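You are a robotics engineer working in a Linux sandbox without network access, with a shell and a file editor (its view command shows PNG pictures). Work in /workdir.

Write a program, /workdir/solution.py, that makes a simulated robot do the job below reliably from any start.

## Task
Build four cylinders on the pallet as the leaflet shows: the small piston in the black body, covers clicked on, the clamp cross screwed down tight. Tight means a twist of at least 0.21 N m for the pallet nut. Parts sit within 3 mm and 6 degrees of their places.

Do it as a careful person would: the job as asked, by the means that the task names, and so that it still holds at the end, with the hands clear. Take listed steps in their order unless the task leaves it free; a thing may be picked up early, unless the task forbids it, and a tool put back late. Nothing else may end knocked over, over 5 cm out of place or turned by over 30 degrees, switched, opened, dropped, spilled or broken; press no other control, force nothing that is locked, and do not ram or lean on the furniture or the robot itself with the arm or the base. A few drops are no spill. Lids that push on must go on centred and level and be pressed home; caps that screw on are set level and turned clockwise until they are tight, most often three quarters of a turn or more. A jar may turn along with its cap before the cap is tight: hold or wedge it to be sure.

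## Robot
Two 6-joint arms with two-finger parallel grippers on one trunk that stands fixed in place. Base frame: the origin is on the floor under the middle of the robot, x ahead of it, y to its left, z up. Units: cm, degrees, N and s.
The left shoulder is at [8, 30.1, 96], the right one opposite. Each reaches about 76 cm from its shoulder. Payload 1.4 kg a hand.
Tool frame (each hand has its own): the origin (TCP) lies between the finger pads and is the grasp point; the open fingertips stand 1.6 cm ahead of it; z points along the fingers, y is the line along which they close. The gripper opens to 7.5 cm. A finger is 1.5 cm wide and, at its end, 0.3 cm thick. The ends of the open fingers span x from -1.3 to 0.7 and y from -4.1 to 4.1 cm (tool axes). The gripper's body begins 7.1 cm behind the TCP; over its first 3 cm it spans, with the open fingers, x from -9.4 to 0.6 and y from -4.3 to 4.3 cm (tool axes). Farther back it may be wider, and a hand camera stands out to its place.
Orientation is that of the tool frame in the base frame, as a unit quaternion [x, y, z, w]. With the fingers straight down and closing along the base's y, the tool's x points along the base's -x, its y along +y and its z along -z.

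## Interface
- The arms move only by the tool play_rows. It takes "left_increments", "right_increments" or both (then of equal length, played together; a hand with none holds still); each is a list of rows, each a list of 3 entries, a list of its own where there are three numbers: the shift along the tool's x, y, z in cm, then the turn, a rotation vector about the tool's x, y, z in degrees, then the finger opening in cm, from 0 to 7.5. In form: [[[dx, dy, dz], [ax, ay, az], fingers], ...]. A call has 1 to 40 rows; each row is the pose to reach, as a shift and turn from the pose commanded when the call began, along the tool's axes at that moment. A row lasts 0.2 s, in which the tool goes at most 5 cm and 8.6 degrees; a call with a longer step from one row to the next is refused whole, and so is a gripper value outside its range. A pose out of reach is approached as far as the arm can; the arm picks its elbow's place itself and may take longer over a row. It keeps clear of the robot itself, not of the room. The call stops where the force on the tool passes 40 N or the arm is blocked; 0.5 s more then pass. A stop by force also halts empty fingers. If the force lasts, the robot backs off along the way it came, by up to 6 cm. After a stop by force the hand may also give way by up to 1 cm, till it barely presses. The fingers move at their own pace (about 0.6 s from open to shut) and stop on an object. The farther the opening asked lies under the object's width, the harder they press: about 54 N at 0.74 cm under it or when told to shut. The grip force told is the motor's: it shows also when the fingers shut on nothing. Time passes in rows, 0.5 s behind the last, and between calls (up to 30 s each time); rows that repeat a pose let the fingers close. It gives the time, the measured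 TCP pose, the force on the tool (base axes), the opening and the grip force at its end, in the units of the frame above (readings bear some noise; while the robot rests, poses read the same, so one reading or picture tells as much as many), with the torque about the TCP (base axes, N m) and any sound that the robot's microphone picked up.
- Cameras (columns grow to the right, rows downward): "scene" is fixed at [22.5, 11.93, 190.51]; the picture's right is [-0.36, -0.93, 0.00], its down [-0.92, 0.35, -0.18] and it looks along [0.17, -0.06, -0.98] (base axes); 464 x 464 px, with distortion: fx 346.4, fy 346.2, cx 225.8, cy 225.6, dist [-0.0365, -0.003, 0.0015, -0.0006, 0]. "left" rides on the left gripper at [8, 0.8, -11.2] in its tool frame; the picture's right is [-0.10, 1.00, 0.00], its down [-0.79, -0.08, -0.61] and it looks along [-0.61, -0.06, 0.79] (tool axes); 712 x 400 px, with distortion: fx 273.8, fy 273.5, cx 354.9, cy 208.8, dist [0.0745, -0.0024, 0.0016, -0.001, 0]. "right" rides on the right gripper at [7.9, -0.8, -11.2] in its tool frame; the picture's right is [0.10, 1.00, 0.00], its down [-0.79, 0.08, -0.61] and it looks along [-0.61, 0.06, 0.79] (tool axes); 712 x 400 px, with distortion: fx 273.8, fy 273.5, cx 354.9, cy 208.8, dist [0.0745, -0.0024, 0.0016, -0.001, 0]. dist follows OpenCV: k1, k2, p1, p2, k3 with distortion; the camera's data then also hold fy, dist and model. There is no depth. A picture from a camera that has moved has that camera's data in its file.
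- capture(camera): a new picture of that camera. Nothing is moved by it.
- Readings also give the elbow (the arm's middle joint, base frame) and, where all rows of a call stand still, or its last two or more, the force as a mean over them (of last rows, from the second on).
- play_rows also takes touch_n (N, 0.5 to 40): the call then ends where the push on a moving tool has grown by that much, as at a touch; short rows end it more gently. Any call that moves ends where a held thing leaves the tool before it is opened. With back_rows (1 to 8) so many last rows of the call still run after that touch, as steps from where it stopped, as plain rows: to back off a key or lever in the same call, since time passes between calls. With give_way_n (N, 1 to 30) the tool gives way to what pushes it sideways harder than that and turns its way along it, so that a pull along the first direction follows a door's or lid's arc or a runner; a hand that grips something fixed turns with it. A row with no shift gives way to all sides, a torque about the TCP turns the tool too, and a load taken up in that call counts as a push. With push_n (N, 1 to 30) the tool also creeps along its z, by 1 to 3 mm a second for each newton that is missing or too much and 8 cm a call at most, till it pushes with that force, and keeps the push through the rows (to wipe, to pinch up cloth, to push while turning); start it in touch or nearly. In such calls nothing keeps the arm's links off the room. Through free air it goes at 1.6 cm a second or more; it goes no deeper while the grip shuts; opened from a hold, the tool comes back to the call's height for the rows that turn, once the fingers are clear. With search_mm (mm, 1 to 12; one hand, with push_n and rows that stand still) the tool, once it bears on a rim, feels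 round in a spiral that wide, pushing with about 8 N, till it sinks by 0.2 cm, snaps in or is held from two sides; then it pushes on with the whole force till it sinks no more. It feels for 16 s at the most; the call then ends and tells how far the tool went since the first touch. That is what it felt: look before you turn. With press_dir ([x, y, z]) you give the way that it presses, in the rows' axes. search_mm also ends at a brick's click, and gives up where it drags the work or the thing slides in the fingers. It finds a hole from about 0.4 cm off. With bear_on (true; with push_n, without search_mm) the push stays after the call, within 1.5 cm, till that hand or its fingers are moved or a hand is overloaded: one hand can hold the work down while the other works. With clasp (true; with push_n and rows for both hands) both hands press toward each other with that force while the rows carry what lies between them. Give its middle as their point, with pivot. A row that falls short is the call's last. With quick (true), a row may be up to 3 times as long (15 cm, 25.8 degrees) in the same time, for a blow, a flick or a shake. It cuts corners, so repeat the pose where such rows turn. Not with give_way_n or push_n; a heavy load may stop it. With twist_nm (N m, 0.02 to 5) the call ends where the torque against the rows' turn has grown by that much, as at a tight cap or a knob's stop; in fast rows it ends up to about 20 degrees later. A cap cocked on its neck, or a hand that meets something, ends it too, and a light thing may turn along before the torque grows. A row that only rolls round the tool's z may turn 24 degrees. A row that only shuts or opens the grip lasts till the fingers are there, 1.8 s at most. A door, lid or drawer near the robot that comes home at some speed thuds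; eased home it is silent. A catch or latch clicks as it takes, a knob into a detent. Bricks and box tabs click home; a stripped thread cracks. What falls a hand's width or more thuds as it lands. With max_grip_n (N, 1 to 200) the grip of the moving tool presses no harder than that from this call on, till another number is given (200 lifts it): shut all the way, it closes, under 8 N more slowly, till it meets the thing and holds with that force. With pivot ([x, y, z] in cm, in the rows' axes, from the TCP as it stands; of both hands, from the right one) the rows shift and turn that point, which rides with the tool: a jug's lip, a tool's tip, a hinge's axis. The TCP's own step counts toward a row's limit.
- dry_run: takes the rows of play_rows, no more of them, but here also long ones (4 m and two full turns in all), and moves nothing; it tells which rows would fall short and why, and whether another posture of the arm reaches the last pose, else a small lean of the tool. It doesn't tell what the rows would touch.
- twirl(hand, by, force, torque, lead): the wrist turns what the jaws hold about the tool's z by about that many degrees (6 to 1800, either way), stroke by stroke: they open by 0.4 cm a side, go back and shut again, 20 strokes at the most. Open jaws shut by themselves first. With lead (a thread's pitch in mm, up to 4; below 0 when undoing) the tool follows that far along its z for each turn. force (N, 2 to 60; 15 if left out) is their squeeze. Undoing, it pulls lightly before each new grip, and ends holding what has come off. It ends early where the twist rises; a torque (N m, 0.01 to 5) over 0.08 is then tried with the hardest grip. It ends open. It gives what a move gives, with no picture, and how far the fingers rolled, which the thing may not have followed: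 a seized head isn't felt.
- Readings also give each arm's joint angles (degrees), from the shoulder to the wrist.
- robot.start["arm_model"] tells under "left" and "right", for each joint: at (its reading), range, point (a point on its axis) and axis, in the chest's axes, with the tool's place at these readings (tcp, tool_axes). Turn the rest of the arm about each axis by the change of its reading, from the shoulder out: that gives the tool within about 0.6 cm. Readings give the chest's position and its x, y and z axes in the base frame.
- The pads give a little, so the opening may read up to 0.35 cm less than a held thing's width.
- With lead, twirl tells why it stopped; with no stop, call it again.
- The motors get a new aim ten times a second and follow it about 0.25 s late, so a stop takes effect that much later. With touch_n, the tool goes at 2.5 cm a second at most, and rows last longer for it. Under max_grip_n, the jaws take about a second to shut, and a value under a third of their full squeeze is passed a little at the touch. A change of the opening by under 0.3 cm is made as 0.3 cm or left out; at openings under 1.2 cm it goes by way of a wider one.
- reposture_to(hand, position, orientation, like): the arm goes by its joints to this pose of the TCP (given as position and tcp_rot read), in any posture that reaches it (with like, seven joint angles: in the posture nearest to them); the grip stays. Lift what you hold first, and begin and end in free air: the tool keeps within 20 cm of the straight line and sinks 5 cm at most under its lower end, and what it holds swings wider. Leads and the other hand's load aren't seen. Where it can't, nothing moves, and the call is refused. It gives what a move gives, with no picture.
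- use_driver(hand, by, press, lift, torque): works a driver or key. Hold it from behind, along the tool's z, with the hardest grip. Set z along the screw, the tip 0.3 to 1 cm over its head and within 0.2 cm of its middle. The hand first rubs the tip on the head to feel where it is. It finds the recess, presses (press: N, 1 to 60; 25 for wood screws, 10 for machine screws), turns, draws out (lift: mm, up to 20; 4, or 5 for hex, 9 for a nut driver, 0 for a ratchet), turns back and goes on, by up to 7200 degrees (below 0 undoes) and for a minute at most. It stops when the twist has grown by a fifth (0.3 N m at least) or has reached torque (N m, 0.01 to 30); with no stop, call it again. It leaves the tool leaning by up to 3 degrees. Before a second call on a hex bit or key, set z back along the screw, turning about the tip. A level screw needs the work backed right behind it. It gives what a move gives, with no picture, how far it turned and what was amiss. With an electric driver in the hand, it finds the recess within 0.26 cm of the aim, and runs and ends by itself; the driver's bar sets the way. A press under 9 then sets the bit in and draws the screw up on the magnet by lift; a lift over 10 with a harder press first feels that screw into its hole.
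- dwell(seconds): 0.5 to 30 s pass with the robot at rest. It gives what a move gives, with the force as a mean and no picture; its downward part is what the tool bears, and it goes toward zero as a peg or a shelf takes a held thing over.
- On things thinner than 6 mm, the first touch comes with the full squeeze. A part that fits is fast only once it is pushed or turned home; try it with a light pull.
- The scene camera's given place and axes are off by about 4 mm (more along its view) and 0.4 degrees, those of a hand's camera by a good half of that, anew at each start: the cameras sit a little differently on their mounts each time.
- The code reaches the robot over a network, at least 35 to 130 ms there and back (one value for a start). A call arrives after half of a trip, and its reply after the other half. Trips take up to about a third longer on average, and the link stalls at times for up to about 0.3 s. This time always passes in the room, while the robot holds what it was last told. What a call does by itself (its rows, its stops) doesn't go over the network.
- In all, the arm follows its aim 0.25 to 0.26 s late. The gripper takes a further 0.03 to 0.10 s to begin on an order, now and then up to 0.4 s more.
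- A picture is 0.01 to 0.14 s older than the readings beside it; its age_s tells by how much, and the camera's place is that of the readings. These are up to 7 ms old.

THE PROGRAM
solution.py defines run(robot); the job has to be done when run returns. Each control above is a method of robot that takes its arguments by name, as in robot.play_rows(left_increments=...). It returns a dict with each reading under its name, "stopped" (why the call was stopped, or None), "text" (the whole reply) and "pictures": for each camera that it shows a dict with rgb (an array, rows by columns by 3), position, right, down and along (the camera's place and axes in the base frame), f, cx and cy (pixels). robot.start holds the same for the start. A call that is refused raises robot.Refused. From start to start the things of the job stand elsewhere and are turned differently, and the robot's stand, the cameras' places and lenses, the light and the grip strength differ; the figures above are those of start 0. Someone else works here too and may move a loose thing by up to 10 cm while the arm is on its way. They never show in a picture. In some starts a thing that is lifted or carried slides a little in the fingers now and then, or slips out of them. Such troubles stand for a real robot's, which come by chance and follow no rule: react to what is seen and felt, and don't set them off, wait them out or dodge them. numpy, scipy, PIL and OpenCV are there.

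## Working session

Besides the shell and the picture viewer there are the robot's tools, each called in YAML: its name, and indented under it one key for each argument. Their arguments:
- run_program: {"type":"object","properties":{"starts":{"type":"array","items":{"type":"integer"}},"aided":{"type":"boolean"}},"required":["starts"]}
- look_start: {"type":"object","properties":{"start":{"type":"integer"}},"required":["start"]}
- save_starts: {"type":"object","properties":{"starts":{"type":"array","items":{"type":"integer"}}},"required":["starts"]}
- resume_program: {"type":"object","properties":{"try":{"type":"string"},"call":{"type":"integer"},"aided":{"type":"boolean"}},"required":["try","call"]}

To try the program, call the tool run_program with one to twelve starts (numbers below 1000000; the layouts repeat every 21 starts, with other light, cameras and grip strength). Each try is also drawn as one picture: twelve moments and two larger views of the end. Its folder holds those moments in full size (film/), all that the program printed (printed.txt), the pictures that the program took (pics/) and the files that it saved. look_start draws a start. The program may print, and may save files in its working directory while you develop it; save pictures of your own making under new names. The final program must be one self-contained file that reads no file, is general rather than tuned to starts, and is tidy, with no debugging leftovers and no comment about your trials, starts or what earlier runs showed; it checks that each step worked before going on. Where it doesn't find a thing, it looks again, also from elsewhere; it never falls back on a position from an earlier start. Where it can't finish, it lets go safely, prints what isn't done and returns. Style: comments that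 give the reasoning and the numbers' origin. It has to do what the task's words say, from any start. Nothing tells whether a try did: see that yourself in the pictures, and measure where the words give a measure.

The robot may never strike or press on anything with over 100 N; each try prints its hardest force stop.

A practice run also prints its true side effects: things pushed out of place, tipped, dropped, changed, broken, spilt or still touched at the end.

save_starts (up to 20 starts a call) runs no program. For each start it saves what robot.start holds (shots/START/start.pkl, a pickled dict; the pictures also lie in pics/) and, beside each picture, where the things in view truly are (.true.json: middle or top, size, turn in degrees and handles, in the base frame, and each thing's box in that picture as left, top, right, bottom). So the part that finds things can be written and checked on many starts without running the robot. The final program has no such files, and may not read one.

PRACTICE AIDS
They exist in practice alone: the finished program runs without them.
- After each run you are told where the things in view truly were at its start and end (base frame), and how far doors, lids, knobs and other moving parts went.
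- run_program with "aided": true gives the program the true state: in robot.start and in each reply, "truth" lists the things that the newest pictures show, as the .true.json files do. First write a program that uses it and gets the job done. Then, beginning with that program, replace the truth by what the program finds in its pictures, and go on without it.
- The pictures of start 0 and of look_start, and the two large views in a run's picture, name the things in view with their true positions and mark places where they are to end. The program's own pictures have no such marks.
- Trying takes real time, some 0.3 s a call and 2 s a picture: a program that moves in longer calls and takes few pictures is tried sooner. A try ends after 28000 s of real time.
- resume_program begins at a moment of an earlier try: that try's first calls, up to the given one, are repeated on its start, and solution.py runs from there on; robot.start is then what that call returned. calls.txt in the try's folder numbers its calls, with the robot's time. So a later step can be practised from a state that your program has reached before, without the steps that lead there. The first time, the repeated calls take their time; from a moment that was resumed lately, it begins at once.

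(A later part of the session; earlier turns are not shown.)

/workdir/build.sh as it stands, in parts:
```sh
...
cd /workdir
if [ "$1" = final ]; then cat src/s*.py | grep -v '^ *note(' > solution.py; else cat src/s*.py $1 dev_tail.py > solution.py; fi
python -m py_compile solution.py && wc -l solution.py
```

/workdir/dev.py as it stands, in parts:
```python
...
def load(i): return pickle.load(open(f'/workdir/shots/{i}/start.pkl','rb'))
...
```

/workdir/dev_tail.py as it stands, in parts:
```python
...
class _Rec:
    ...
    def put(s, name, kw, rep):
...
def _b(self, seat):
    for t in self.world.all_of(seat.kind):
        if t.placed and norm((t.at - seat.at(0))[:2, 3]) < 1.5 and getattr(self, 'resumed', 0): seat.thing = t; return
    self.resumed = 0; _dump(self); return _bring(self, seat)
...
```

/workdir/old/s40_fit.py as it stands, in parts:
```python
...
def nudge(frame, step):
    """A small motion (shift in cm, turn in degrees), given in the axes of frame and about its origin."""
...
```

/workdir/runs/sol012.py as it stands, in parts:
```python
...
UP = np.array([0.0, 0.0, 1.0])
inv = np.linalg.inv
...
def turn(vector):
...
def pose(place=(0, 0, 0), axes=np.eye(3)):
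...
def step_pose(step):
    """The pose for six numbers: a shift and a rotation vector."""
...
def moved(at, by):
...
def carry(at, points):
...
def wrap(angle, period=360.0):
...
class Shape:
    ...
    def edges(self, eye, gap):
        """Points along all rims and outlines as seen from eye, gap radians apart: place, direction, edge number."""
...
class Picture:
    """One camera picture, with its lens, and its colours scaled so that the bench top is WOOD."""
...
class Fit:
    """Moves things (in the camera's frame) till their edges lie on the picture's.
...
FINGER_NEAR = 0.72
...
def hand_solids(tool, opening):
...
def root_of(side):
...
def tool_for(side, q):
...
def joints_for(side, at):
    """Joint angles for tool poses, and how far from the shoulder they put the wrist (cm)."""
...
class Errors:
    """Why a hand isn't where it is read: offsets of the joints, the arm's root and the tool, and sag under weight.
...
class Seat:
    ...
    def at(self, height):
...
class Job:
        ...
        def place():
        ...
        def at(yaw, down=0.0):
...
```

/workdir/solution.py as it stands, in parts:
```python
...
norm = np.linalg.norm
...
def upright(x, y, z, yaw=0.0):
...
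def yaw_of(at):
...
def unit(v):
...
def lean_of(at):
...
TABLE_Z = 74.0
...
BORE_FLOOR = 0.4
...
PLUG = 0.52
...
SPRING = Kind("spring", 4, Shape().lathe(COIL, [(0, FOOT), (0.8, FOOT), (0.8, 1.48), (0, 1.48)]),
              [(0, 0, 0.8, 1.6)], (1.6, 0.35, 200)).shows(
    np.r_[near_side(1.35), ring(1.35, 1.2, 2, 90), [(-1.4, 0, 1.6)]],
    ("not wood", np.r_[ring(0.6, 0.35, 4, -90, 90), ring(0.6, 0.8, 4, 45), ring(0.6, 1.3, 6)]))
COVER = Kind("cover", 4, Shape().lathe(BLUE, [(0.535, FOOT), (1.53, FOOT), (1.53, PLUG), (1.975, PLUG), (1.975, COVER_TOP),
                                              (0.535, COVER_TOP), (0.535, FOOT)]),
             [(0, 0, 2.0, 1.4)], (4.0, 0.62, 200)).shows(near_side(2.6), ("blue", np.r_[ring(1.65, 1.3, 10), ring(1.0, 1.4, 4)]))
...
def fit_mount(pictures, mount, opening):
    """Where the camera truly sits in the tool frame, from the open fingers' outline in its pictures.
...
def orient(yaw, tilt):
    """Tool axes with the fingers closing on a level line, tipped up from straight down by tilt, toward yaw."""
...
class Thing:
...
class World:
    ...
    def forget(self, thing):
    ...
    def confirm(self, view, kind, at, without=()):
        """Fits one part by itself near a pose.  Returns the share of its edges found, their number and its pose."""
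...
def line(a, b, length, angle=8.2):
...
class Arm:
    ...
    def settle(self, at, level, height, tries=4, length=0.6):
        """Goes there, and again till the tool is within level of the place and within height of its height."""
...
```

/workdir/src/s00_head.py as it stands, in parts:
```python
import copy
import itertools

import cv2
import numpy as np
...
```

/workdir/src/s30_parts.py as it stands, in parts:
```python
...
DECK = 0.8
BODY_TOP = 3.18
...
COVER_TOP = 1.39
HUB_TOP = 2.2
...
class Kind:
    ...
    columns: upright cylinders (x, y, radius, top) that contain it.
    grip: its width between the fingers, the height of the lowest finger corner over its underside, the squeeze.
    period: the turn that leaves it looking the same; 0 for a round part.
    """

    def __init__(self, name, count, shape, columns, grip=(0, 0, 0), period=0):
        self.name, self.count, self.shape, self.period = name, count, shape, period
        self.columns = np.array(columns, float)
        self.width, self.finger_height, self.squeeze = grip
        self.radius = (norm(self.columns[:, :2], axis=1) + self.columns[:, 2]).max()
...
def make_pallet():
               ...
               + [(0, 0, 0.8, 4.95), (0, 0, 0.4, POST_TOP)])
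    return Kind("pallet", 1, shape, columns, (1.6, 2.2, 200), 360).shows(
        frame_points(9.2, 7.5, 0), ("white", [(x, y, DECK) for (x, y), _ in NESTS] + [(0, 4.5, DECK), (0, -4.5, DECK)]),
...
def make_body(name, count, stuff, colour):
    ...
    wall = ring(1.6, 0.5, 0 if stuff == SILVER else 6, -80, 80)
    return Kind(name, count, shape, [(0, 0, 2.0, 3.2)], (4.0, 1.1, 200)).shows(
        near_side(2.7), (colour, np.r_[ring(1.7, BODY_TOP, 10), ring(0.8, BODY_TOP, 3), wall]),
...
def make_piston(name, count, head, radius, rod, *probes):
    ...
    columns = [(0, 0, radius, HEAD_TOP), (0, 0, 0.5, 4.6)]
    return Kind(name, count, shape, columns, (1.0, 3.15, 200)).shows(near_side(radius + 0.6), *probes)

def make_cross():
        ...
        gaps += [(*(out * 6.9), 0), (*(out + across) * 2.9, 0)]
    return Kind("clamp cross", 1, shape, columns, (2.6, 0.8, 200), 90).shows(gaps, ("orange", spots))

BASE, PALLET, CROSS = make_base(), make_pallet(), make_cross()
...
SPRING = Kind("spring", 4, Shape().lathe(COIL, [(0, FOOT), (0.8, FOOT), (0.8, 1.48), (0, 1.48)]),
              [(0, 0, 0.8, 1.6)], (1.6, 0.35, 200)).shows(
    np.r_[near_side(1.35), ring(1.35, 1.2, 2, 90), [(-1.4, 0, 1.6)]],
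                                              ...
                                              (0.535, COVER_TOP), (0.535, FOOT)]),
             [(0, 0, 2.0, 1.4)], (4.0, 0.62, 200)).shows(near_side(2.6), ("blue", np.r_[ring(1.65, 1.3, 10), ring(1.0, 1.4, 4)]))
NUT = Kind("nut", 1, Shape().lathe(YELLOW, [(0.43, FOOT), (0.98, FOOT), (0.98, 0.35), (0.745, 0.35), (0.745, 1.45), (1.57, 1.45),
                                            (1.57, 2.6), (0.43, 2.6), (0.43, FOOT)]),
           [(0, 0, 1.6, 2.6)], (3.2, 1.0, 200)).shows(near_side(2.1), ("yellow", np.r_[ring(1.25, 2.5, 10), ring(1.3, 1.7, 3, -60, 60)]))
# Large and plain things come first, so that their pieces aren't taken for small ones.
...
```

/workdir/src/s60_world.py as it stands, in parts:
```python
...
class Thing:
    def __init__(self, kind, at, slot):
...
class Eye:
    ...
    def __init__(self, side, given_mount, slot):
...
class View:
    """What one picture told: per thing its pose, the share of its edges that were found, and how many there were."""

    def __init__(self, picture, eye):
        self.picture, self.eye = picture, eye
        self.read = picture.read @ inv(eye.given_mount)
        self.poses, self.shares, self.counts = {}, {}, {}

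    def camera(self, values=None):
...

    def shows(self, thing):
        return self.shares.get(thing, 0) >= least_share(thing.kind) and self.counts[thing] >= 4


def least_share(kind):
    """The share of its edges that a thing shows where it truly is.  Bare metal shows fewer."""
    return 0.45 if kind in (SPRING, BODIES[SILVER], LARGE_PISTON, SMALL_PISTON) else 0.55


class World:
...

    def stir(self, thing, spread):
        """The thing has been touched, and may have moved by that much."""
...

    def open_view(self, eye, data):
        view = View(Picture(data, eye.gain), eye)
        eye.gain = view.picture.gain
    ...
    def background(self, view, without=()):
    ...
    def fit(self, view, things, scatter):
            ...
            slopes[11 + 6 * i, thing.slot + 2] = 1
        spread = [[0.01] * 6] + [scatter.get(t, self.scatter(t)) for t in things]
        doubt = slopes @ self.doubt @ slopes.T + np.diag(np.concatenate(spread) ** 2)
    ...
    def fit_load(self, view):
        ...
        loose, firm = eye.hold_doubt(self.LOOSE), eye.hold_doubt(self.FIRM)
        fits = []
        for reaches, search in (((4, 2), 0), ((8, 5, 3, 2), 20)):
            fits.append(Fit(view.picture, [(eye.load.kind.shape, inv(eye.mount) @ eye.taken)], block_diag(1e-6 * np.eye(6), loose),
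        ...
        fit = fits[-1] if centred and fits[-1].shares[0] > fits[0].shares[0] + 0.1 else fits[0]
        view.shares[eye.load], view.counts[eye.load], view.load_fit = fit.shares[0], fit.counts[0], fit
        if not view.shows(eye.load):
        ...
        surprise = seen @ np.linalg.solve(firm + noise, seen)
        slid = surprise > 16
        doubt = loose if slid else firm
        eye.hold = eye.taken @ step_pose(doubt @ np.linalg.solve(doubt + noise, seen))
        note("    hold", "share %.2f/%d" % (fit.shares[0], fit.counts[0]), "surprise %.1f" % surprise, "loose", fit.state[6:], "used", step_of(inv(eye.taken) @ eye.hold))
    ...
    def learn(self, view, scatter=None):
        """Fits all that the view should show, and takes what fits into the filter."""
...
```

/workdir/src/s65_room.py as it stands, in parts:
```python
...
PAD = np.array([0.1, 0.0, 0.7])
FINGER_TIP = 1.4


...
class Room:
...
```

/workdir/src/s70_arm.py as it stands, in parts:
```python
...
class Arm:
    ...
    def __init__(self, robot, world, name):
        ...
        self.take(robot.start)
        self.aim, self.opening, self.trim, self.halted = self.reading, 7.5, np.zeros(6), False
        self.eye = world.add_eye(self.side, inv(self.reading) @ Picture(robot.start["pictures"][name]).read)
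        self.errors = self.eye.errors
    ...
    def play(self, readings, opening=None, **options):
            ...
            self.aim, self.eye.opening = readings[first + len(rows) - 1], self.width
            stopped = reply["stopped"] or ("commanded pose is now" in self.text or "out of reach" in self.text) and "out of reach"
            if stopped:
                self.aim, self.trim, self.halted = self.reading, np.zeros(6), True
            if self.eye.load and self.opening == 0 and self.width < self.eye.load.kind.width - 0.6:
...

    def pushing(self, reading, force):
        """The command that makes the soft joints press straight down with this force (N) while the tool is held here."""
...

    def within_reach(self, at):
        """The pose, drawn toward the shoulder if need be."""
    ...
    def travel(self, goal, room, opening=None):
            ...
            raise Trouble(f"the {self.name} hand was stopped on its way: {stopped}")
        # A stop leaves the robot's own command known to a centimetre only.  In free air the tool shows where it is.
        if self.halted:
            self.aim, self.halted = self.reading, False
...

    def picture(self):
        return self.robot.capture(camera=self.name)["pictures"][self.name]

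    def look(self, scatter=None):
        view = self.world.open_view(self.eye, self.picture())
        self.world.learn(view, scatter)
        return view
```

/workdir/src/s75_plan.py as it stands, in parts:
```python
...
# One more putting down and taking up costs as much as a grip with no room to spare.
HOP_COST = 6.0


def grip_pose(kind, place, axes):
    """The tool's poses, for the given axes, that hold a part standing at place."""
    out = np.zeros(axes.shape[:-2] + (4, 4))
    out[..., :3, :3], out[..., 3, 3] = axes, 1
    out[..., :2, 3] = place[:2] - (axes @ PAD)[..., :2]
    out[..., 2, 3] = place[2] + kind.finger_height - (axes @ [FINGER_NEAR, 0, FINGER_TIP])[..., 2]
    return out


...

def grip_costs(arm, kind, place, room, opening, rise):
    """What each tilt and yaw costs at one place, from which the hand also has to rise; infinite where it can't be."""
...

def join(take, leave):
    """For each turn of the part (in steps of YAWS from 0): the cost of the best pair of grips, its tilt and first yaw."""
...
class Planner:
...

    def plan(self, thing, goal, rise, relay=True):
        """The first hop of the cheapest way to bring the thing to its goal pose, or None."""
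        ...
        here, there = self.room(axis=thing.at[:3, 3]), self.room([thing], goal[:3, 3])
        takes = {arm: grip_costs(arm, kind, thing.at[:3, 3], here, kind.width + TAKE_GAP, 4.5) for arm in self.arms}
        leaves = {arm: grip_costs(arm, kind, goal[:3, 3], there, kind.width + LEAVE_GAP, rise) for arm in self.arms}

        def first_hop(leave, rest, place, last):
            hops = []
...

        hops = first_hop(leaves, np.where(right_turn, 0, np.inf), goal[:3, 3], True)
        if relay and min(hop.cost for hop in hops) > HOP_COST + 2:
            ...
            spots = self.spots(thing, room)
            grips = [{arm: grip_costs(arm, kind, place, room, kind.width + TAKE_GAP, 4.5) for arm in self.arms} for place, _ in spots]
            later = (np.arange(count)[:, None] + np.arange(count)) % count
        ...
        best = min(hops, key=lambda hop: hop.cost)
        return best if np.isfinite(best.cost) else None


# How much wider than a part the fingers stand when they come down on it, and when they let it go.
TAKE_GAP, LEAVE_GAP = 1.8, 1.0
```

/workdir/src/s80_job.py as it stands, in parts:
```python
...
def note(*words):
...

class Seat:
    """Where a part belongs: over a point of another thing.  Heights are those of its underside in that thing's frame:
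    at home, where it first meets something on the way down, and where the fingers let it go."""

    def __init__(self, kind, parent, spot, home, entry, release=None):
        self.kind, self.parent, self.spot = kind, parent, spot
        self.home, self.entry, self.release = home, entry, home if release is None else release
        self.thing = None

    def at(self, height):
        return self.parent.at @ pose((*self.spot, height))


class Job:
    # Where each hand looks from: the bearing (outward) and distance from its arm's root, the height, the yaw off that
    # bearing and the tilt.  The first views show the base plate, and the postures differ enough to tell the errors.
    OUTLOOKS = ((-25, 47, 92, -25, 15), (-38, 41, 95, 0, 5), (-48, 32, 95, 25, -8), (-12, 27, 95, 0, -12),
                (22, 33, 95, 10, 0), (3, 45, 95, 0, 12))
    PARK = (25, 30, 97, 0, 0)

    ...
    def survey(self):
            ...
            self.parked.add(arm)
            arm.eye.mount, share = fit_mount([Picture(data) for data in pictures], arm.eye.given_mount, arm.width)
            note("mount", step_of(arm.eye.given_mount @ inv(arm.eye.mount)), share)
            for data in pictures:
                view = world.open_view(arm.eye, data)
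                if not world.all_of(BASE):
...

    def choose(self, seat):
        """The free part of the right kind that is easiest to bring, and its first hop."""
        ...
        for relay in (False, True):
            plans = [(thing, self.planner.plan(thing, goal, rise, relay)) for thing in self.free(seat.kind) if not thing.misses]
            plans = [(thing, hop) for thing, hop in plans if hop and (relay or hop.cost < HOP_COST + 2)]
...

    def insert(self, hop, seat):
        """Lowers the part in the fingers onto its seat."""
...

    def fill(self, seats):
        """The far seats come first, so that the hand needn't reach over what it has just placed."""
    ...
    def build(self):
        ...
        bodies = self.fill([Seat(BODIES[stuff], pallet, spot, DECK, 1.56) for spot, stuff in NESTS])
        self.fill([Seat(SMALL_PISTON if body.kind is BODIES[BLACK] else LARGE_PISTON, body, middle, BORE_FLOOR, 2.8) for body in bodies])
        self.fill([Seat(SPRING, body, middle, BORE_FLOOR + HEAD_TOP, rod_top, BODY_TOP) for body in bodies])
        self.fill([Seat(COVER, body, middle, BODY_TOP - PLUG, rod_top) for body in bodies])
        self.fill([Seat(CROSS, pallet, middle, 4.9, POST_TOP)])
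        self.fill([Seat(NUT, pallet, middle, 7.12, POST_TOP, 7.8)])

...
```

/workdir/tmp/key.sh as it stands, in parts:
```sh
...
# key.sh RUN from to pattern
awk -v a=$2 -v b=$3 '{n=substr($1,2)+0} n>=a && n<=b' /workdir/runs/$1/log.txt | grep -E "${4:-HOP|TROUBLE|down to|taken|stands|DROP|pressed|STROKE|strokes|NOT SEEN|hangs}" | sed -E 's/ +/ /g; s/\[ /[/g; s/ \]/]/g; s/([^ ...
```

View /workdir/tmp/a.png

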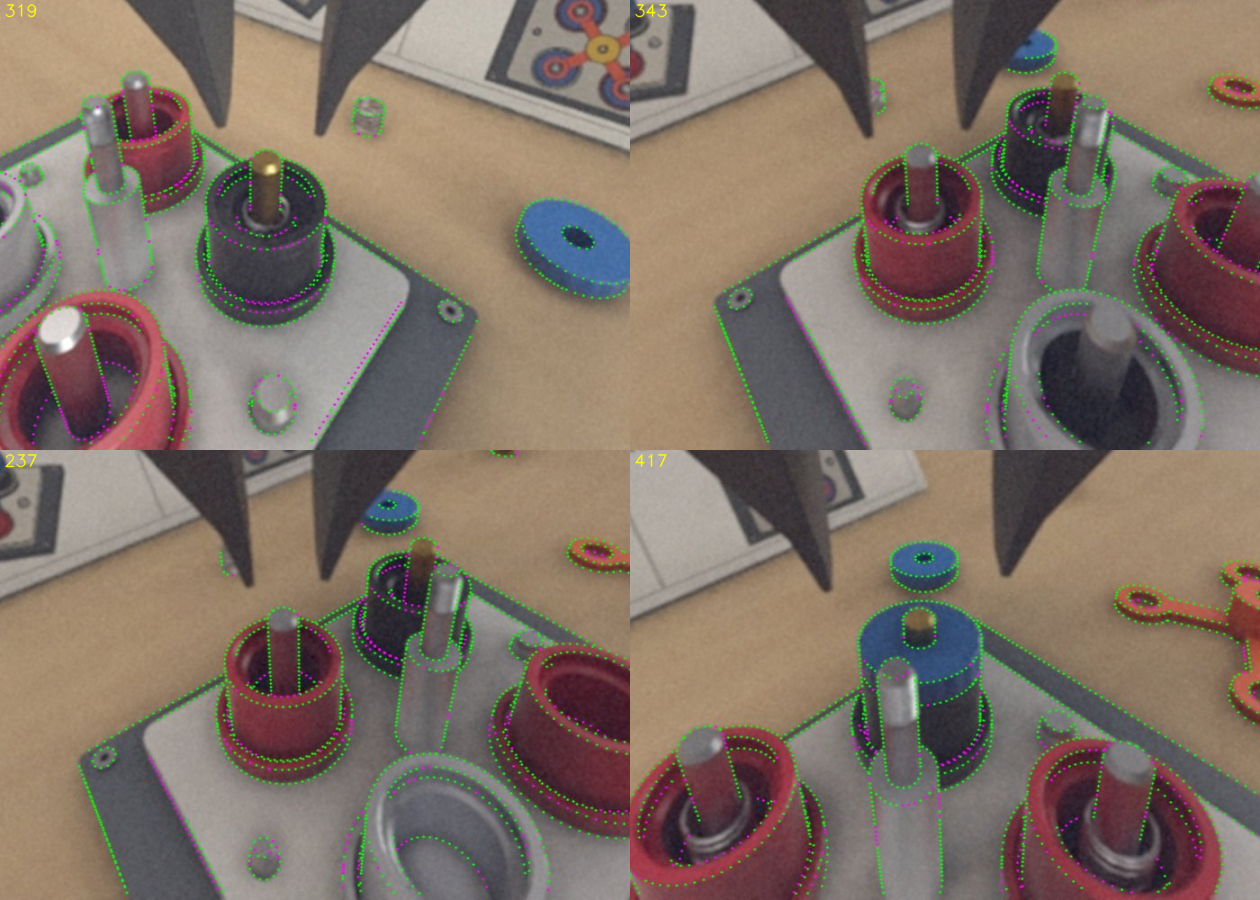

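```bash
cd /workdir; cp -r src old/src012; cat > tmp/e1.py <<'E'
from ed import *
sub('s00_head.py','import itertools\n','import itertools\nimport re\n')
# ---- parts: how each is pressed
sub('s30_parts.py','''    grip: its width between the fingers, the height of the lowest finger corner over its underside, the squeeze.
''','''    grip: its width between the fingers, and the height of the lowest finger corner over its underside.
    press: the opening at which both fingertips stand on it, and the height of the face that they stand on.
''')
sub('s30_parts.py','grip=(0, 0, 0), period=0)','grip=(0, 0), press=None, period=0)')
sub('s30_parts.py','self.width, self.finger_height, self.squeeze = grip','(self.width, self.finger_height), self.press = grip, press')
sub('s30_parts.py','(1.6, 2.2, 200), 360)','(1.6, 2.2), (2.8, DECK), 360)')
sub('s30_parts.py','(4.0, 1.1, 200))','(4.0, 1.1), (3.3, BODY_TOP))')
sub('s30_parts.py','(1.0, 3.15, 200))','(1.0, 3.15), (0, 4.6))')
sub('s30_parts.py','(2.6, 0.8, 200), 90)','(2.6, 0.8), (1.7, HUB_TOP), 90)')
sub('s30_parts.py','(1.6, 0.35, 200))','(1.6, 0.35))')
sub('s30_parts.py','(4.0, 0.62, 200))','(4.0, 0.62), (2.5, COVER_TOP))')
sub('s30_parts.py','(3.2, 1.0, 200))','(3.2, 1.0))')
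# ---- world: views take the arm's own reading
sub('s60_world.py','''    def __init__(self, picture, eye):
        self.picture, self.eye = picture, eye
        self.read = picture.read @ inv(eye.given_mount)
''','''    def __init__(self, picture, eye, read):
        self.picture, self.eye, self.read = picture, eye, read
''')
sub('s60_world.py','''    def open_view(self, eye, data):
        view = View(Picture(data, eye.gain), eye)''','''    def open_view(self, eye, data, reading):
        """The camera's place is reckoned from the tool's reading, since it is by that reading that the hand is steered."""
        view = View(Picture(data, eye.gain), eye, reading)''')
sub('s60_world.py','spread = [[0.01] * 6] + [','spread = [[0.02] * 3 + [0.04] * 3] + [')
sub('s60_world.py','''    def stir(self''','''    def unsettle(self, eye):
        """The hand may be far from where it is thought to be, in this posture."""
        local = np.arange(len(Errors.SPREAD))[Errors.LOCAL] + eye.slot
        self.doubt[local, local] += np.repeat([0.6, 1.5], 3) ** 2

    def stir(self''')
span('s60_world.py','''        fits = []
        for reaches, search''','''        view.shares[eye.load]''','''        down = inv(view.camera())[:3, :3] @ -UP
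        fit = None
        # A part slides the way its weight pulls it, by up to a centimetre at a time, and its axis stays midway between
        # the fingers.  Such a fit is believed only where it shows clearly more edges.
        for slide, reaches in ((0, (4, 2)), (0, (8, 5, 3, 2)), (0.45, (5, 3, 2)), (0.9, (5, 3, 2)), (1.35, (5, 3, 2))):
            first = moved(inv(eye.mount) @ eye.taken, slide * down)
            other = Fit(view.picture, [(eye.load.kind.shape, first)], block_diag(1e-6 * np.eye(6), loose), self.background(view),
                        hand_solids(inv(eye.mount), eye.opening), reaches)
            centred = abs(carry(eye.mount @ other.poses[0], np.outer((0, 3), UP))[:, 1]).max() < 0.3
            if fit is None:
                fit, start, needed = other, eye.taken, other.shares[0] + 0.08
            elif centred and other.shares[0] > needed:
                fit, start, needed = other, eye.mount @ first, other.shares[0]
            if needed > 0.95:
                break
''')
sub('s60_world.py','''        slid = surprise > 16
''','''        slid = surprise > 16 or not np.allclose(start, eye.taken)
''')
sub('s60_world.py','eye.hold = eye.taken @ step_pose(doubt','eye.hold = start @ step_pose(doubt')
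sub('s60_world.py','''    def shows(self, thing):
        return self.shares.get(thing, 0) >= least_share(thing.kind) and self.counts[thing] >= 4
''','''    def shows(self, thing):
        return self.shares.get(thing, 0) >= least_share(thing.kind) and self.counts[thing] >= 4

    def astray(self):
        """Whether the things that can't have moved are well in view, and yet none of them fits."""
        fixed = [t for t, count in self.counts.items() if t.placed and t.kind in (BASE, PALLET, CROSS) and count > 30]
        return bool(fixed) and not any(self.shows(t) for t in fixed)
''')
# ---- arm
sub('s70_arm.py','''self.trim, self.halted = self.reading, 7.5, np.zeros(6), False''','''self.trim, self.halted = self.reading, 7.5, np.zeros(6), False
        self.snaps = 0''')
span('s70_arm.py','''            stopped = reply["stopped"] or''','''            if stopped:
                self.aim''','''            self.snaps += bool(re.search("heard.*(snap|click)", self.text))
            # Rows on the way may fall a little short; only the last one has to be reached.
            short = re.search(r"out of reach[^:]*:[^(]*?(\\d+) \\(", self.text)
            stopped = reply["stopped"] or ("out of reach" if short and int(short[1]) == len(rows) else None)
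''')
span('s70_arm.py','    def pushing(','    def within_reach','''    def pushing(self, at, force):
        """The command that makes the soft joints push with this force (N, base axes) while the tool is held at a pose."""
        q = joints_for(self.side, self.reading_for(at))[0]
        slopes = [(tool_for(self.side, q + 0.1 * e) - tool_for(self.side, q))[:3, 3] / 100 / np.radians(0.1) for e in np.eye(6)]
        return self.trimmed(tool_for(self.side, q + np.degrees(np.array(slopes) @ force / STIFFNESS)))

    def wiggle(self, at):
        """Presses down with 3 N and circles twice with up to 0.8 N, which frees the joints from their friction and lets
        a part find its chamfer.  A command that merely lies lower would push outward nearly as hard as down."""
        sizes = np.r_[np.linspace(0.2, 0.8, 6), [0.8] * 8, 0.5, 0.2]
        return self.play([self.pushing(at, turn(UP * 360 / 7 * k)[:, 0] * size - UP * min(3, 1 + k)) for k, size in enumerate(sizes)])

    def rise(self, by):
        """Straight up.  A stop leaves the robot's own command known to a centimetre only; in free air the tool shows it."""
        self.go(self.within_reach(moved(self.tool(), UP * by)), 0.9, learn=0)
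        if self.halted:
            self.aim, self.halted = self.reading, False

''')
sub('s70_arm.py','''        # A stop leaves the robot's own command known to a centimetre only.  In free air the tool shows where it is.
        if self.halted:''','''        if self.halted:''')
span('s70_arm.py','    def picture(self)',None,'''    def picture(self):
        return self.robot.capture(camera=self.name)["pictures"][self.name], self.reading

    def look(self, scatter=None):
        """A picture, taken into what is known.  If it doesn't fit, the arm may still have been swinging."""
        for attempt in range(3):
            if attempt:
                self.play([self.aim] * 4)
            if attempt == 2:
                self.world.unsettle(self.eye)
            view = self.world.open_view(self.eye, *self.picture())
            self.world.learn(view, scatter)
            if not view.astray():
                break
        return view


''')
# ---- planner
sub('s75_plan.py','''def grip_pose(kind, place, axes):
    """The tool's poses, for the given axes, that hold a part standing at place."""
    out = np.zeros(axes.shape[:-2] + (4, 4))
    out[..., :3, :3], out[..., 3, 3] = axes, 1
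    out[..., :2, 3] = place[:2] - (axes @ PAD)[..., :2]
    out[..., 2, 3] = place[2] + kind.finger_height - (axes @ [FINGER_NEAR, 0, FINGER_TIP])[..., 2]
    return out
''','''def tip_pose(place, axes, over=FINGER_CORNER):
    """The tool's poses, for the given axes, that have the lowest finger corner as high as place and a point over it."""
    out = np.zeros(axes.shape[:-2] + (4, 4))
    out[..., :3, :3], out[..., 3, 3] = axes, 1
    out[..., :2, 3] = place[:2] - (axes @ over)[..., :2]
    out[..., 2, 3] = place[2] - (axes @ FINGER_CORNER)[..., 2]
    return out


def grip_pose(kind, place, axes):
    """The tool's poses that hold a part standing at place."""
    return tip_pose(place + UP * kind.finger_height, axes, PAD)
''')
span('s75_plan.py','def grip_costs(','def join(','''def pose_costs(arm, poses, room, opening, rise, askew=0.0, stretch_liked=48.0):
    """What the poses for all tilts and yaws cost at one place, from which the hand also has to rise; infinite where
    they can't be taken.  The yaw liked best is askew from the arm's own bearing."""
    stretch, spare = arm.strain(poses)
    above = arm.strain(poses + pose(UP * rise) - np.eye(4))[0]
    can = (stretch < 50.7) & (above < 51.2) & (spare > 5)
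    gap = np.zeros(can.shape)
    gap[can] = room.clearance(poses[can], hand_points(opening, arm.eye.mount))
    out = poses[0, :, :3, 3].mean(0) - root_of(arm.side)
    off = wrap(YAWS - np.degrees(np.arctan2(out[1], out[0])) - askew)
    cost = (((TILTS[:, None] - 22) / 25) ** 2 + (off / 70) ** 2 + (np.maximum(stretch - stretch_liked, 0) / 2) ** 2
            + (np.maximum(1.5 - gap, 0) / 0.5) ** 2 + (np.maximum(15 - spare, 0) / 10) ** 2)
    return np.where(can & (gap > 0.3), cost, np.inf)


''')
sub('s75_plan.py','def plan(self, thing, goal, rise, relay=True):','def plan(self, thing, goal, rise, relay, askew):')
span('s75_plan.py','        takes = {arm:','        def first_hop','''
        def costs(place, room, gap, rise):
            poses = grip_pose(kind, place, GRIP_AXES)
            return {arm: pose_costs(arm, poses, room, kind.width + gap, rise, askew) for arm in self.arms}

''')
sub('s75_plan.py','''        hops = first_hop(leaves''','''        takes, leaves = costs(thing.at[:3, 3], here, TAKE_GAP, 4.5), costs(goal[:3, 3], there, LEAVE_GAP, rise)
        hops = first_hop(leaves''')
sub('s75_plan.py','''grips = [{arm: grip_costs(arm, kind, place, room, kind.width + TAKE_GAP, 4.5) for arm in self.arms} for place, _ in spots]''','''grips = [costs(place, room, TAKE_GAP, 4.5) for place, _ in spots]''')
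sub('s75_plan.py','''        return best if np.isfinite(best.cost) else None
''','''        return best if np.isfinite(best.cost) else None

    def press_posture(self, place, opening, liked):
        """The arm and the tool's axes for pressing down at a place.  The soft wrist gives way and the robot stops unless
        it stands nearly over the fingertips, as it does at a tilt of 12 degrees."""
        poses = tip_pose(place, GRIP_AXES)
        costs = np.array([pose_costs(arm, poses, self.room(axis=place), opening, HOVER) + (arm is not liked) for arm in self.arms])
        costs += ((TILTS[:, None] - 12) / 8) ** 2
        if not np.isfinite(costs.min()):
            raise Trouble("there is no room to press")
        which, tilt, yaw = np.unravel_index(costs.argmin(), costs.shape)
        return self.arms[which], GRIP_AXES[tilt, yaw]

    def strokes(self, arm, place):
        """The tilt and the last and first yaw of the strokes that turn the nut: up to 120 degrees long, and well short of
        the arm's full stretch, where a small turn of the hand makes the elbow swing."""
        costs = pose_costs(arm, grip_pose(NUT, place, GRIP_AXES), self.room(axis=place), NUT.width + SWING_GAP, 0.8, 0, 46.5)
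        options = []
        for count in (25, 21, 17, 13, 9, 5):
            worst = np.lib.stride_tricks.sliding_window_view(costs, count, axis=1).max(-1)
            row, column = np.unravel_index(worst.argmin(), worst.shape)
            options.append((worst.min() + 50 / count, TILTS[row], YAWS[column], YAWS[column + count - 1]))
        if not np.isfinite(min(options)[0]):
            raise Trouble("there is no room to turn the nut")
        return min(options)[1:]
''')
span('s75_plan.py','# How much wider than a part',None,'')
sub('s75_plan.py','''HOP_COST = 6.0
''','''HOP_COST = 6.0
# How much wider than a part the fingers stand when they come down on it, let it go, and swing back round the nut.
TAKE_GAP, LEAVE_GAP, SWING_GAP = 1.8, 1.0, 2.2
# A part comes to rest this far over its seat before it is lined up.
HOVER = 1.9
''')
sub('s65_room.py','FINGER_TIP = 1.4\n','FINGER_CORNER = np.array([FINGER_NEAR, 0.0, 1.4])\n')
E
cd tmp; python e1.py; grep -n "FINGER_TIP" ../src/*; grep -h "heard" ../runs/012_start0/log.txt | sed -E 's/.* w [0-9.]+//' | sort | uniq -c | head
```

```text
      1   ['heard: snap', 'stops so far: 1', 'stopped in row 5 (right hand): the arm was blocked; the commanded pose is now the measured one']
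      3   ['heard: snap']
```

```bash
cd /workdir; cat > tmp/e2.py <<'E'
from ed import *
f='s80_job.py'
span(f,'class Seat:','class Job:','''class Seat:
    """Where a part belongs: over a point of another thing.  Heights are those of its underside in that thing's frame:
    at home, where it first meets something on the way down, and where the fingers let it go.  From up to slack above
    that, it falls or is pressed the rest of the way."""

    def __init__(self, kind, parent, spot, home, entry, release=None, slack=0.3):
        self.kind, self.parent, self.spot, self.slack = kind, parent, spot, slack
        self.home, self.entry, self.release = home, entry, home if release is None else release
        self.thing = None

    @classmethod
    def on_bench(cls, kind, at):
        return cls(kind, Thing(None, at, None), (0, 0), 0, 0)

    def at(self, height):
        return self.parent.at @ pose((*self.spot, height))


''')
sub(f,'fit_mount([Picture(data) for data in pictures]','fit_mount([Picture(data) for data, _ in pictures]')
sub(f,'''            for data in pictures:
                view = world.open_view(arm.eye, data)''','''            for data, reading in pictures:
                view = world.open_view(arm.eye, data, reading)''')
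sub(f,'def choose(self, seat):','def choose(self, seat, askew):')
sub(f,'goal, rise, relay)) for','goal, rise, relay, askew)) for')
span(f,'    def insert(self','    def fill(self','''    def insert(self, arm, seat, yaw):
        """Lowers the part in the fingers onto its seat, turned to about that yaw."""
        eye, kind = arm.eye, seat.kind
        outward = unit((seat.at(0)[:3, 3] - root_of(arm.side)) * [1, 1, 0])

        def aim(height):
            at = seat.at(height)
            return upright(*at[:3, 3] + offset, yaw + (wrap(yaw_of(at) - yaw, kind.period) if kind.period else 0)) @ inv(eye.hold)

        # On a rim the soft arm slides outward sooner than inward, so the first aim lies a little short.
        offset = -0.05 * outward
        self.travel(arm, arm.within_reach(aim(seat.entry + HOVER)))
        for along, across in ((-0.05, 0), (-0.05, 0), (-0.25, 0), (0.15, 0), (-0.05, 0.22), (-0.05, -0.22)):
            offset = along * outward + across * np.cross(UP, outward)
            self.line_up(arm, lambda above: aim(seat.entry + above))
            first = max(seat.entry - 0.6, seat.release)
            if self.lower(arm, aim, first, min(seat.slack, 0.3)):
                # From here on the part is guided.  Pulling it up again could lift what it sits in.
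                if first > seat.release:
                    self.lower(arm, aim, seat.release, seat.slack)
                return
            arm.go(arm.within_reach(aim(seat.entry + HOVER + 0.3)), 0.8, learn=0)
        raise Trouble(f"the {kind.name} doesn't go in")

    def line_up(self, arm, aim):
        """Comes down in steps to just over the seat, each step making up for what the last one missed.  Friction holds
        the joints back by the same amount only while they keep their direction, so a miss at the end means a new run."""
        for last_run in (False, False, True):
            self.look(arm)
            arm.go(aim(1.35), 0.5)
            arm.go(aim(0.9), 0.5)
            self.look(arm)
            arm.go(aim(0.55), 0.5, 0.7)
            arm.go(aim(0.22), 0.5, 0.6)
            miss = (arm.tool() - aim(0.22))[:3, 3]
            note("m4", miss)
            if norm(miss[:2]) < 0.13 or last_run:
                return
            arm.go(arm.within_reach(aim(HOVER + 0.3)), 0.8, learn=0)

    def lower(self, arm, aim, goal, slack):
        """Goes down till the part is within slack of the goal's height.  Returns False if it stays held up."""
        def above():
            return (arm.tool() - aim(goal))[2, 3]

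        for attempt in range(3):
            if attempt == 2:
                # It may have slid down in the fingers, and be lower than it is thought to be.
                self.look(arm)
            if attempt and above() > slack:
                note("wiggle", above())
                arm.wiggle(aim(goal + above()))
            stopped = arm.go(aim(goal - 0.05), 0.35, learn=0)
            note("down to", goal, (arm.tool() - aim(goal))[:3, 3])
            if stopped or above() < slack:
                return not stopped
        return False

    def let_go(self, arm, gap=LEAVE_GAP):
        thing = arm.eye.load
        self.world.put(thing, arm.tool() @ arm.eye.hold, 0.1)
        arm.eye.load = None
        arm.grip(thing.kind.width + gap)

    def press(self, arm, thing, forces):
        """Presses on the part's top with both fingertips, harder and harder till it snaps.  Returns the arm it used."""
        opening, top = thing.kind.press
        arm, axes = self.planner.press_posture(thing.at[:3, 3] + UP * top, opening, arm)
        snaps = arm.snaps

        def aim(above):
            return tip_pose(thing.at[:3, 3] + UP * (top + above), axes)

        note("PRESS", thing.kind.name, arm.name, "tilt %.0f" % (180 - lean_of(aim(0))))
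        self.travel(arm, arm.within_reach(aim(HOVER + 0.6)), opening)
        self.look(arm, {thing: UNSEATED})
        for above in (1.4, 0.8, 0.3):
            arm.go(aim(above), 0.5)
        arm.wiggle(aim(0))
        rest = arm.aim
        for force in forces:
            stopped = arm.play(line(arm.aim, arm.pushing(aim(-0.1), -UP * force), 0.9, 2.5))
            note("pressed", force, (arm.tool() - aim(0))[:3, 3])
            if arm.snaps > snaps or stopped:
                break
        if not arm.halted:
            arm.play(line(arm.aim, rest, 1.5))
        arm.rise(3.0)
        return arm

    def seen_at(self, arm, thing):
        """The part's pose as the hand over it sees it, or else from two other sides; None if it isn't there."""
        view = self.look(arm, {thing: UNSEATED})
        for yaw in (30, -30):
            if thing not in view.poses or not view.shows(thing):
                view = self.look_at(thing.at[:2, 3], yaw, {thing: UNSEATED})
        return view.poses.get(thing) if view.shows(thing) else None

    def seated(self, arm, thing, seat, snaps):
        """Looks whether the part that was let go sits at home, and presses it down while it doesn't."""
        kind = thing.kind
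        thing.placed = True
        self.world.stir(seat.parent, 0.03)
        if kind is SPRING:
            self.world.put(thing, seat.at(seat.home), 0.05)
            view = self.look(arm)
            note("spring", self.world.confirm(view, SPRING, seat.at(seat.home), [thing])[:2])
            return True
        self.world.put(thing, pose((*seat.at(0)[:2, 3], max(thing.at[2, 3] - seat.slack, seat.at(seat.home)[2, 3])), thing.at[:3, :3]), 0.07)
        for attempt in range(4):
            at = self.seen_at(arm, thing)
            if at is None:
                note("NOT SEEN", kind.name)
                break
            off = (at - seat.at(seat.home))[:3, 3]
            note("stands", kind.name, off, "lean %.1f" % lean_of(at))
            clicked = kind is not COVER or sum(a.snaps for a in self.arms) > snaps or attempt and off[2] < 0.1
            # The task allows 0.3 cm and 6 degrees; a picture tells them to 0.1 cm and a degree.
            if clicked and norm(off[:2]) < 0.25 and off[2] < 0.2 and lean_of(at) < 4:
                thing.at[2, 3] = seat.at(seat.home)[2, 3]
                return True
            thing.at[2, 3] = max(at[2, 3], seat.at(seat.home)[2, 3])
            if attempt == 3 or not kind.press:
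                break
            # Covers snap at 15 to 25 N; whatever else hangs needs only a nudge.
            arm = self.press(arm, thing, (12, 16, 20, 24, 28) if kind is COVER else (4 + 3 * attempt,))
            if sum(a.snaps for a in self.arms) > snaps:
                thing.at[2, 3] = seat.at(seat.home)[2, 3]
        thing.placed, thing.misses = False, int(at is None)
        return False

    def screw_down(self, arm, seat):
        """Turns the nut clockwise about the post, stroke by stroke, till it is tight."""
        eye, nut = arm.eye, arm.eye.load
        height, tilt = (arm.tool() @ eye.hold)[2, 3], 180 - lean_of(arm.tool())

        def place():
            return np.r_[seat.at(seat.release)[:2, 3], height]

        def yaw_now():
            return wrap(yaw_of(arm.tool()) + 180)

        def at(yaw, down=0.0):
            return grip_pose(NUT, place() - UP * down, orient(yaw, tilt))

        def arc(yaws, down=0.0):
            return [arm.trimmed(arm.reading_for(at(yaw, down))) for yaw in yaws]

        def steps(end, step):
            return np.linspace(yaw_now(), end, int(abs(end - yaw_now()) / step) + 2)[1:]

        later_tilt, last, start = self.planner.strokes(arm, place() - UP * 0.8)
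        # The first stroke, in the grip that brought the nut, only has to start the thread.
        end = yaw_now() - 10
        while end > yaw_now() - 60 and arm.strain(at(end - 5))[0] < 50 and arm.strain(at(end - 5))[1] > 5:
            end -= 5
        note("strokes", later_tilt, last, start, "first", yaw_now(), end)
        idle, twists, turned = [], [], 0.0
        # The thread is 0.75 cm long at a pitch of 0.125 cm: six turns.
        while turned < 9 * 360:
            first = yaw_now()
            # The twist grows by 0.017 N m a degree once the nut bears, so the last bit is felt in small steps.
            if twists or arm.play(arc(steps(end, 7.5), 0.15), twist_nm=0.15):
                for _ in range(40):
                    if yaw_now() < end + 3 or len(twists) > 1 and np.mean(twists[-2:]) > TIGHT:
                        break
                    arm.play(arc([yaw_now() - 4 - 6 * max(twists[-1:] + [0])]))
                    twists.append(arm.torque[2] - np.median(idle or [0.05]))
                    note("twist", yaw_now(), twists[-1])
            else:
                idle.append(arm.torque[2])
            turned += first - yaw_now()
            tight = len(twists) > 1 and np.mean(twists[-2:]) > TIGHT
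            if twists:
                arm.play([arm.reading])
                twists = twists if twists[-1] > 0.1 else []
            if eye.load:
                self.let_go(arm, SWING_GAP)
                nut.placed = True
            else:
                arm.grip(NUT.width + SWING_GAP)
            if tight:
                return
            tilt, end = later_tilt, last
            height = max(height - 0.125 * (first - yaw_now()) / 360, seat.at(seat.home)[2, 3])
            nut.at = pose(place())
            arm.play(arc(np.r_[steps(start - 6, 8.0), start - 2, start, start]))
            view = self.look(arm, {nut: UNSEATED})
            if nut in view.poses:
                height = view.poses[nut][2, 3]
            note("STROKE", "turned %.0f" % turned, "height %.2f" % (height - seat.parent.at[2, 3]), idle[-1:])
            arm.settle(at(start), 0.12, 0.2, 2)
            arm.grip(0)
            if not -0.5 < arm.width - NUT.width < 0.2:
                raise Trouble("the fingers missed the nut")
        raise Trouble("the nut doesn't get tight")

    def deliver(self, thing, hop, seat):
        """Carries the part in the fingers one hop on.  Returns whether it now sits at home."""
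        arm, snaps = hop.arm, sum(arm.snaps for arm in self.arms)
        if not hop.last:
            self.put_down(arm, hop.goal)
            return False
        try:
            self.insert(arm, seat, yaw_of(hop.goal))
            if thing.kind is NUT:
                self.screw_down(arm, seat)
            else:
                self.let_go(arm)
        except Dropped:
            # Right over its seat it has most likely fallen in.
            off = (arm.tool() @ arm.eye.hold - seat.at(seat.entry))[:3, 3]
            if thing.kind is NUT or norm(off[:2]) > 0.3 or off[2] > 0:
                raise
            self.let_go(arm)
        arm.rise(3.5)
        return self.seated(arm, thing, seat, snaps)

    def put_down(self, arm, at):
        """Stands the part in the fingers on the bench."""
        thing = arm.eye.load
        self.insert(arm, Seat.on_bench(thing.kind, at), yaw_of(at))
        self.let_go(arm)
        thing.at[2, 3] = at[2, 3]
        arm.rise(3.5)
        self.look(arm)

    def recover(self, arm, origin):
        """Gets the hand empty and clear after a trouble: a part that it still holds goes back where it came from."""
        for _ in range(3):
            thing = arm.eye.load
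            try:
                if thing and arm.width < thing.kind.width - 0.6:
                    thing.at, arm.eye.load = upright(*(arm.tool() @ arm.eye.hold)[:2, 3], TABLE_Z), None
                    self.world.forget(thing)
                    note("DROPPED", thing.kind.name, thing.at[:2, 3], (arm.tool() @ arm.eye.hold)[2, 3], arm.text.split("chest axes")[-1])
                    arm.rise(3.0)
                    self.look(arm)
                    self.look_at(thing.at[:2, 3])
                    return
                if not thing:
                    arm.grip(arm.width + 0.6)
                arm.rise(3.0)
                self.look(arm)
                if thing:
                    self.put_down(arm, origin)
                return
            except Trouble as trouble:
                note("RECOVER", trouble)
        if arm.eye.load:
            arm.go(moved(arm.tool(), UP * (TABLE_Z - (arm.tool() @ arm.eye.hold)[2, 3])), 0.5, touch_n=6)
            self.let_go(arm)
            arm.rise(5.0)

    def bring(self, seat):
        """Brings a part to its seat.  After a failure, grips from another side are liked best."""
        failures = []
        for _ in range(16):
            thing, hop = self.choose(seat, (0, 30, -30)[len(failures) % 3])
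            note("HOP", thing.kind.name, thing.at[:2, 3], hop.arm.name, "cost %.1f" % hop.cost, "tilt %.0f" % (180 - lean_of(hop.take)), "yaws %.0f %.0f" % (yaw_of(hop.take) % 360 - 180, yaw_of(hop.leave) % 360 - 180), hop.goal[:3, 3], hop.last)
            try:
                if self.take(thing, hop) and self.deliver(thing, hop, seat):
                    seat.thing = thing
                    return
            except Trouble as trouble:
                note("FAILURE", trouble)
                failures.append(trouble)
                self.recover(hop.arm, thing.at)
                if len(failures) == 6 or thing.placed:
                    raise
        raise Trouble(f"the {seat.kind.name} doesn't stay in its place")

''')
sub(f,'middle, BORE_FLOOR, 2.8) for','middle, BORE_FLOOR, 2.8, slack=0.8) for')
sub(f,'BODY_TOP - PLUG, rod_top) for','BODY_TOP - PLUG, rod_top, BODY_TOP - 0.15) for')
sub(f,'POST_TOP, 7.8)','POST_TOP, 7.8, 0.2)')
sub(f,'''HOVER = 1.9
''','''# How far a part that was just let go may be from where it should be: cm and degrees.
UNSEATED = np.array([0.05, 0.05, 0.3, 1.5, 1.5, 0.3])
''')
sub('dev_tail.py',"if t.placed and norm(","if t.placed and norm(")
sub('tmp/key.sh','HOP|TROUBLE|down to','HOP|TROUBLE|FAILURE|RECOVER|PRESS|wiggle|down to')
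E
cd tmp; python e2.py; cd ..; ./build.sh; cat tmp/cnt.py tmp/dump.py; python -m pyflakes solution.py 2>&1 | head
```

```text
2029 solution.py
import sys,re,collections
for run in sys.argv[1:]:
    out=[]; cur=None
    for l in open('/workdir/runs/%s/log.txt'%run):
        m=re.search(r'HOP ([a-z ]+) \[.*tilt (\d+).*(True|False)',l)
        if m: cur=[m[1].replace(' ','')[:5]+('' if m[3]=='True' else '~'),m[2],0,0,'']; out.append(cur); prev=''; continue
        if cur is None: continue
        if '] m4' in l: cur[2]+=1; prev='m4'
        if 'down to' in l and prev=='m4': cur[3]+=1; prev=''
        if 'DROPPED' in l: cur[4]+='D'
        m=re.search(r'surprise ([\d.]+)',l)
        if m and float(m[1])>16: cur[4]+='s'
        if 'wiggle' in l: cur[4]+='w'
    print(run[4:],' '.join('%s%s:%d/%d%s'%tuple(c) for c in out))
# dump.py RUN sol.py : replays, stores the world before and after each look
import sys,os,pickle,copy; sys.path.insert(0,'/workdir')
import dev,numpy as np
run,sol=sys.argv[1:3]
os.makedirs('/workdir/tmp/ds/'+run,exist_ok=True); os.chdir('/workdir/tmp/ds/'+run)
src=open(sol).read().replace("cv2.imwrite('look/","0 and cv2.imwrite('look/")
S={}; exec(compile(src,sol,'exec'),S)
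out=[]
def snap(w):
    ix=lambda t: w.things.index(t) if t in w.things else None
    return copy.deepcopy(dict(things=[{**vars(t),'kind':t.kind.name} for t in w.things],doubt=w.doubt.astype(np.float64),
      eyes=[dict(mount=e.mount,given_mount=e.given_mount,gain=e.gain,opening=e.opening,hold=e.hold,taken=e.taken,load=ix(e.load),values=e.errors.values,posture=e.errors.posture) for e in w.eyes]))
ov=S['World'].open_view; ln=S['World'].learn; cur={}
def open_view(self,eye,data):
    cur.clear(); cur.update(n=S['_R'][0].n,eye=self.eyes.index(eye),before=snap(self)); return ov(self,eye,data)
def learn(self,view,scatter=None):
    ln(self,view,scatter); a=snap(self); del a['doubt']
    out.append({**cur,'after':a,'tool':view.camera()@np.linalg.inv(view.eye.mount),'scatter':{self.things.index(t):v for t,v in (scatter or {}).items() if t in self.things},
       'shares':{self.things.index(t):(view.shares[t],view.counts[t]) for t in view.shares if t in self.things}})
S['World'].open_view,S['World'].learn=open_view,learn
r=dev.Replay('/workdir/runs/'+run)
try: S['run'](r)
except r.End: pass
pickle.dump(out,open('looks.pkl','wb')); print(run,len(out))
python3.13: No module named pyflakes
```

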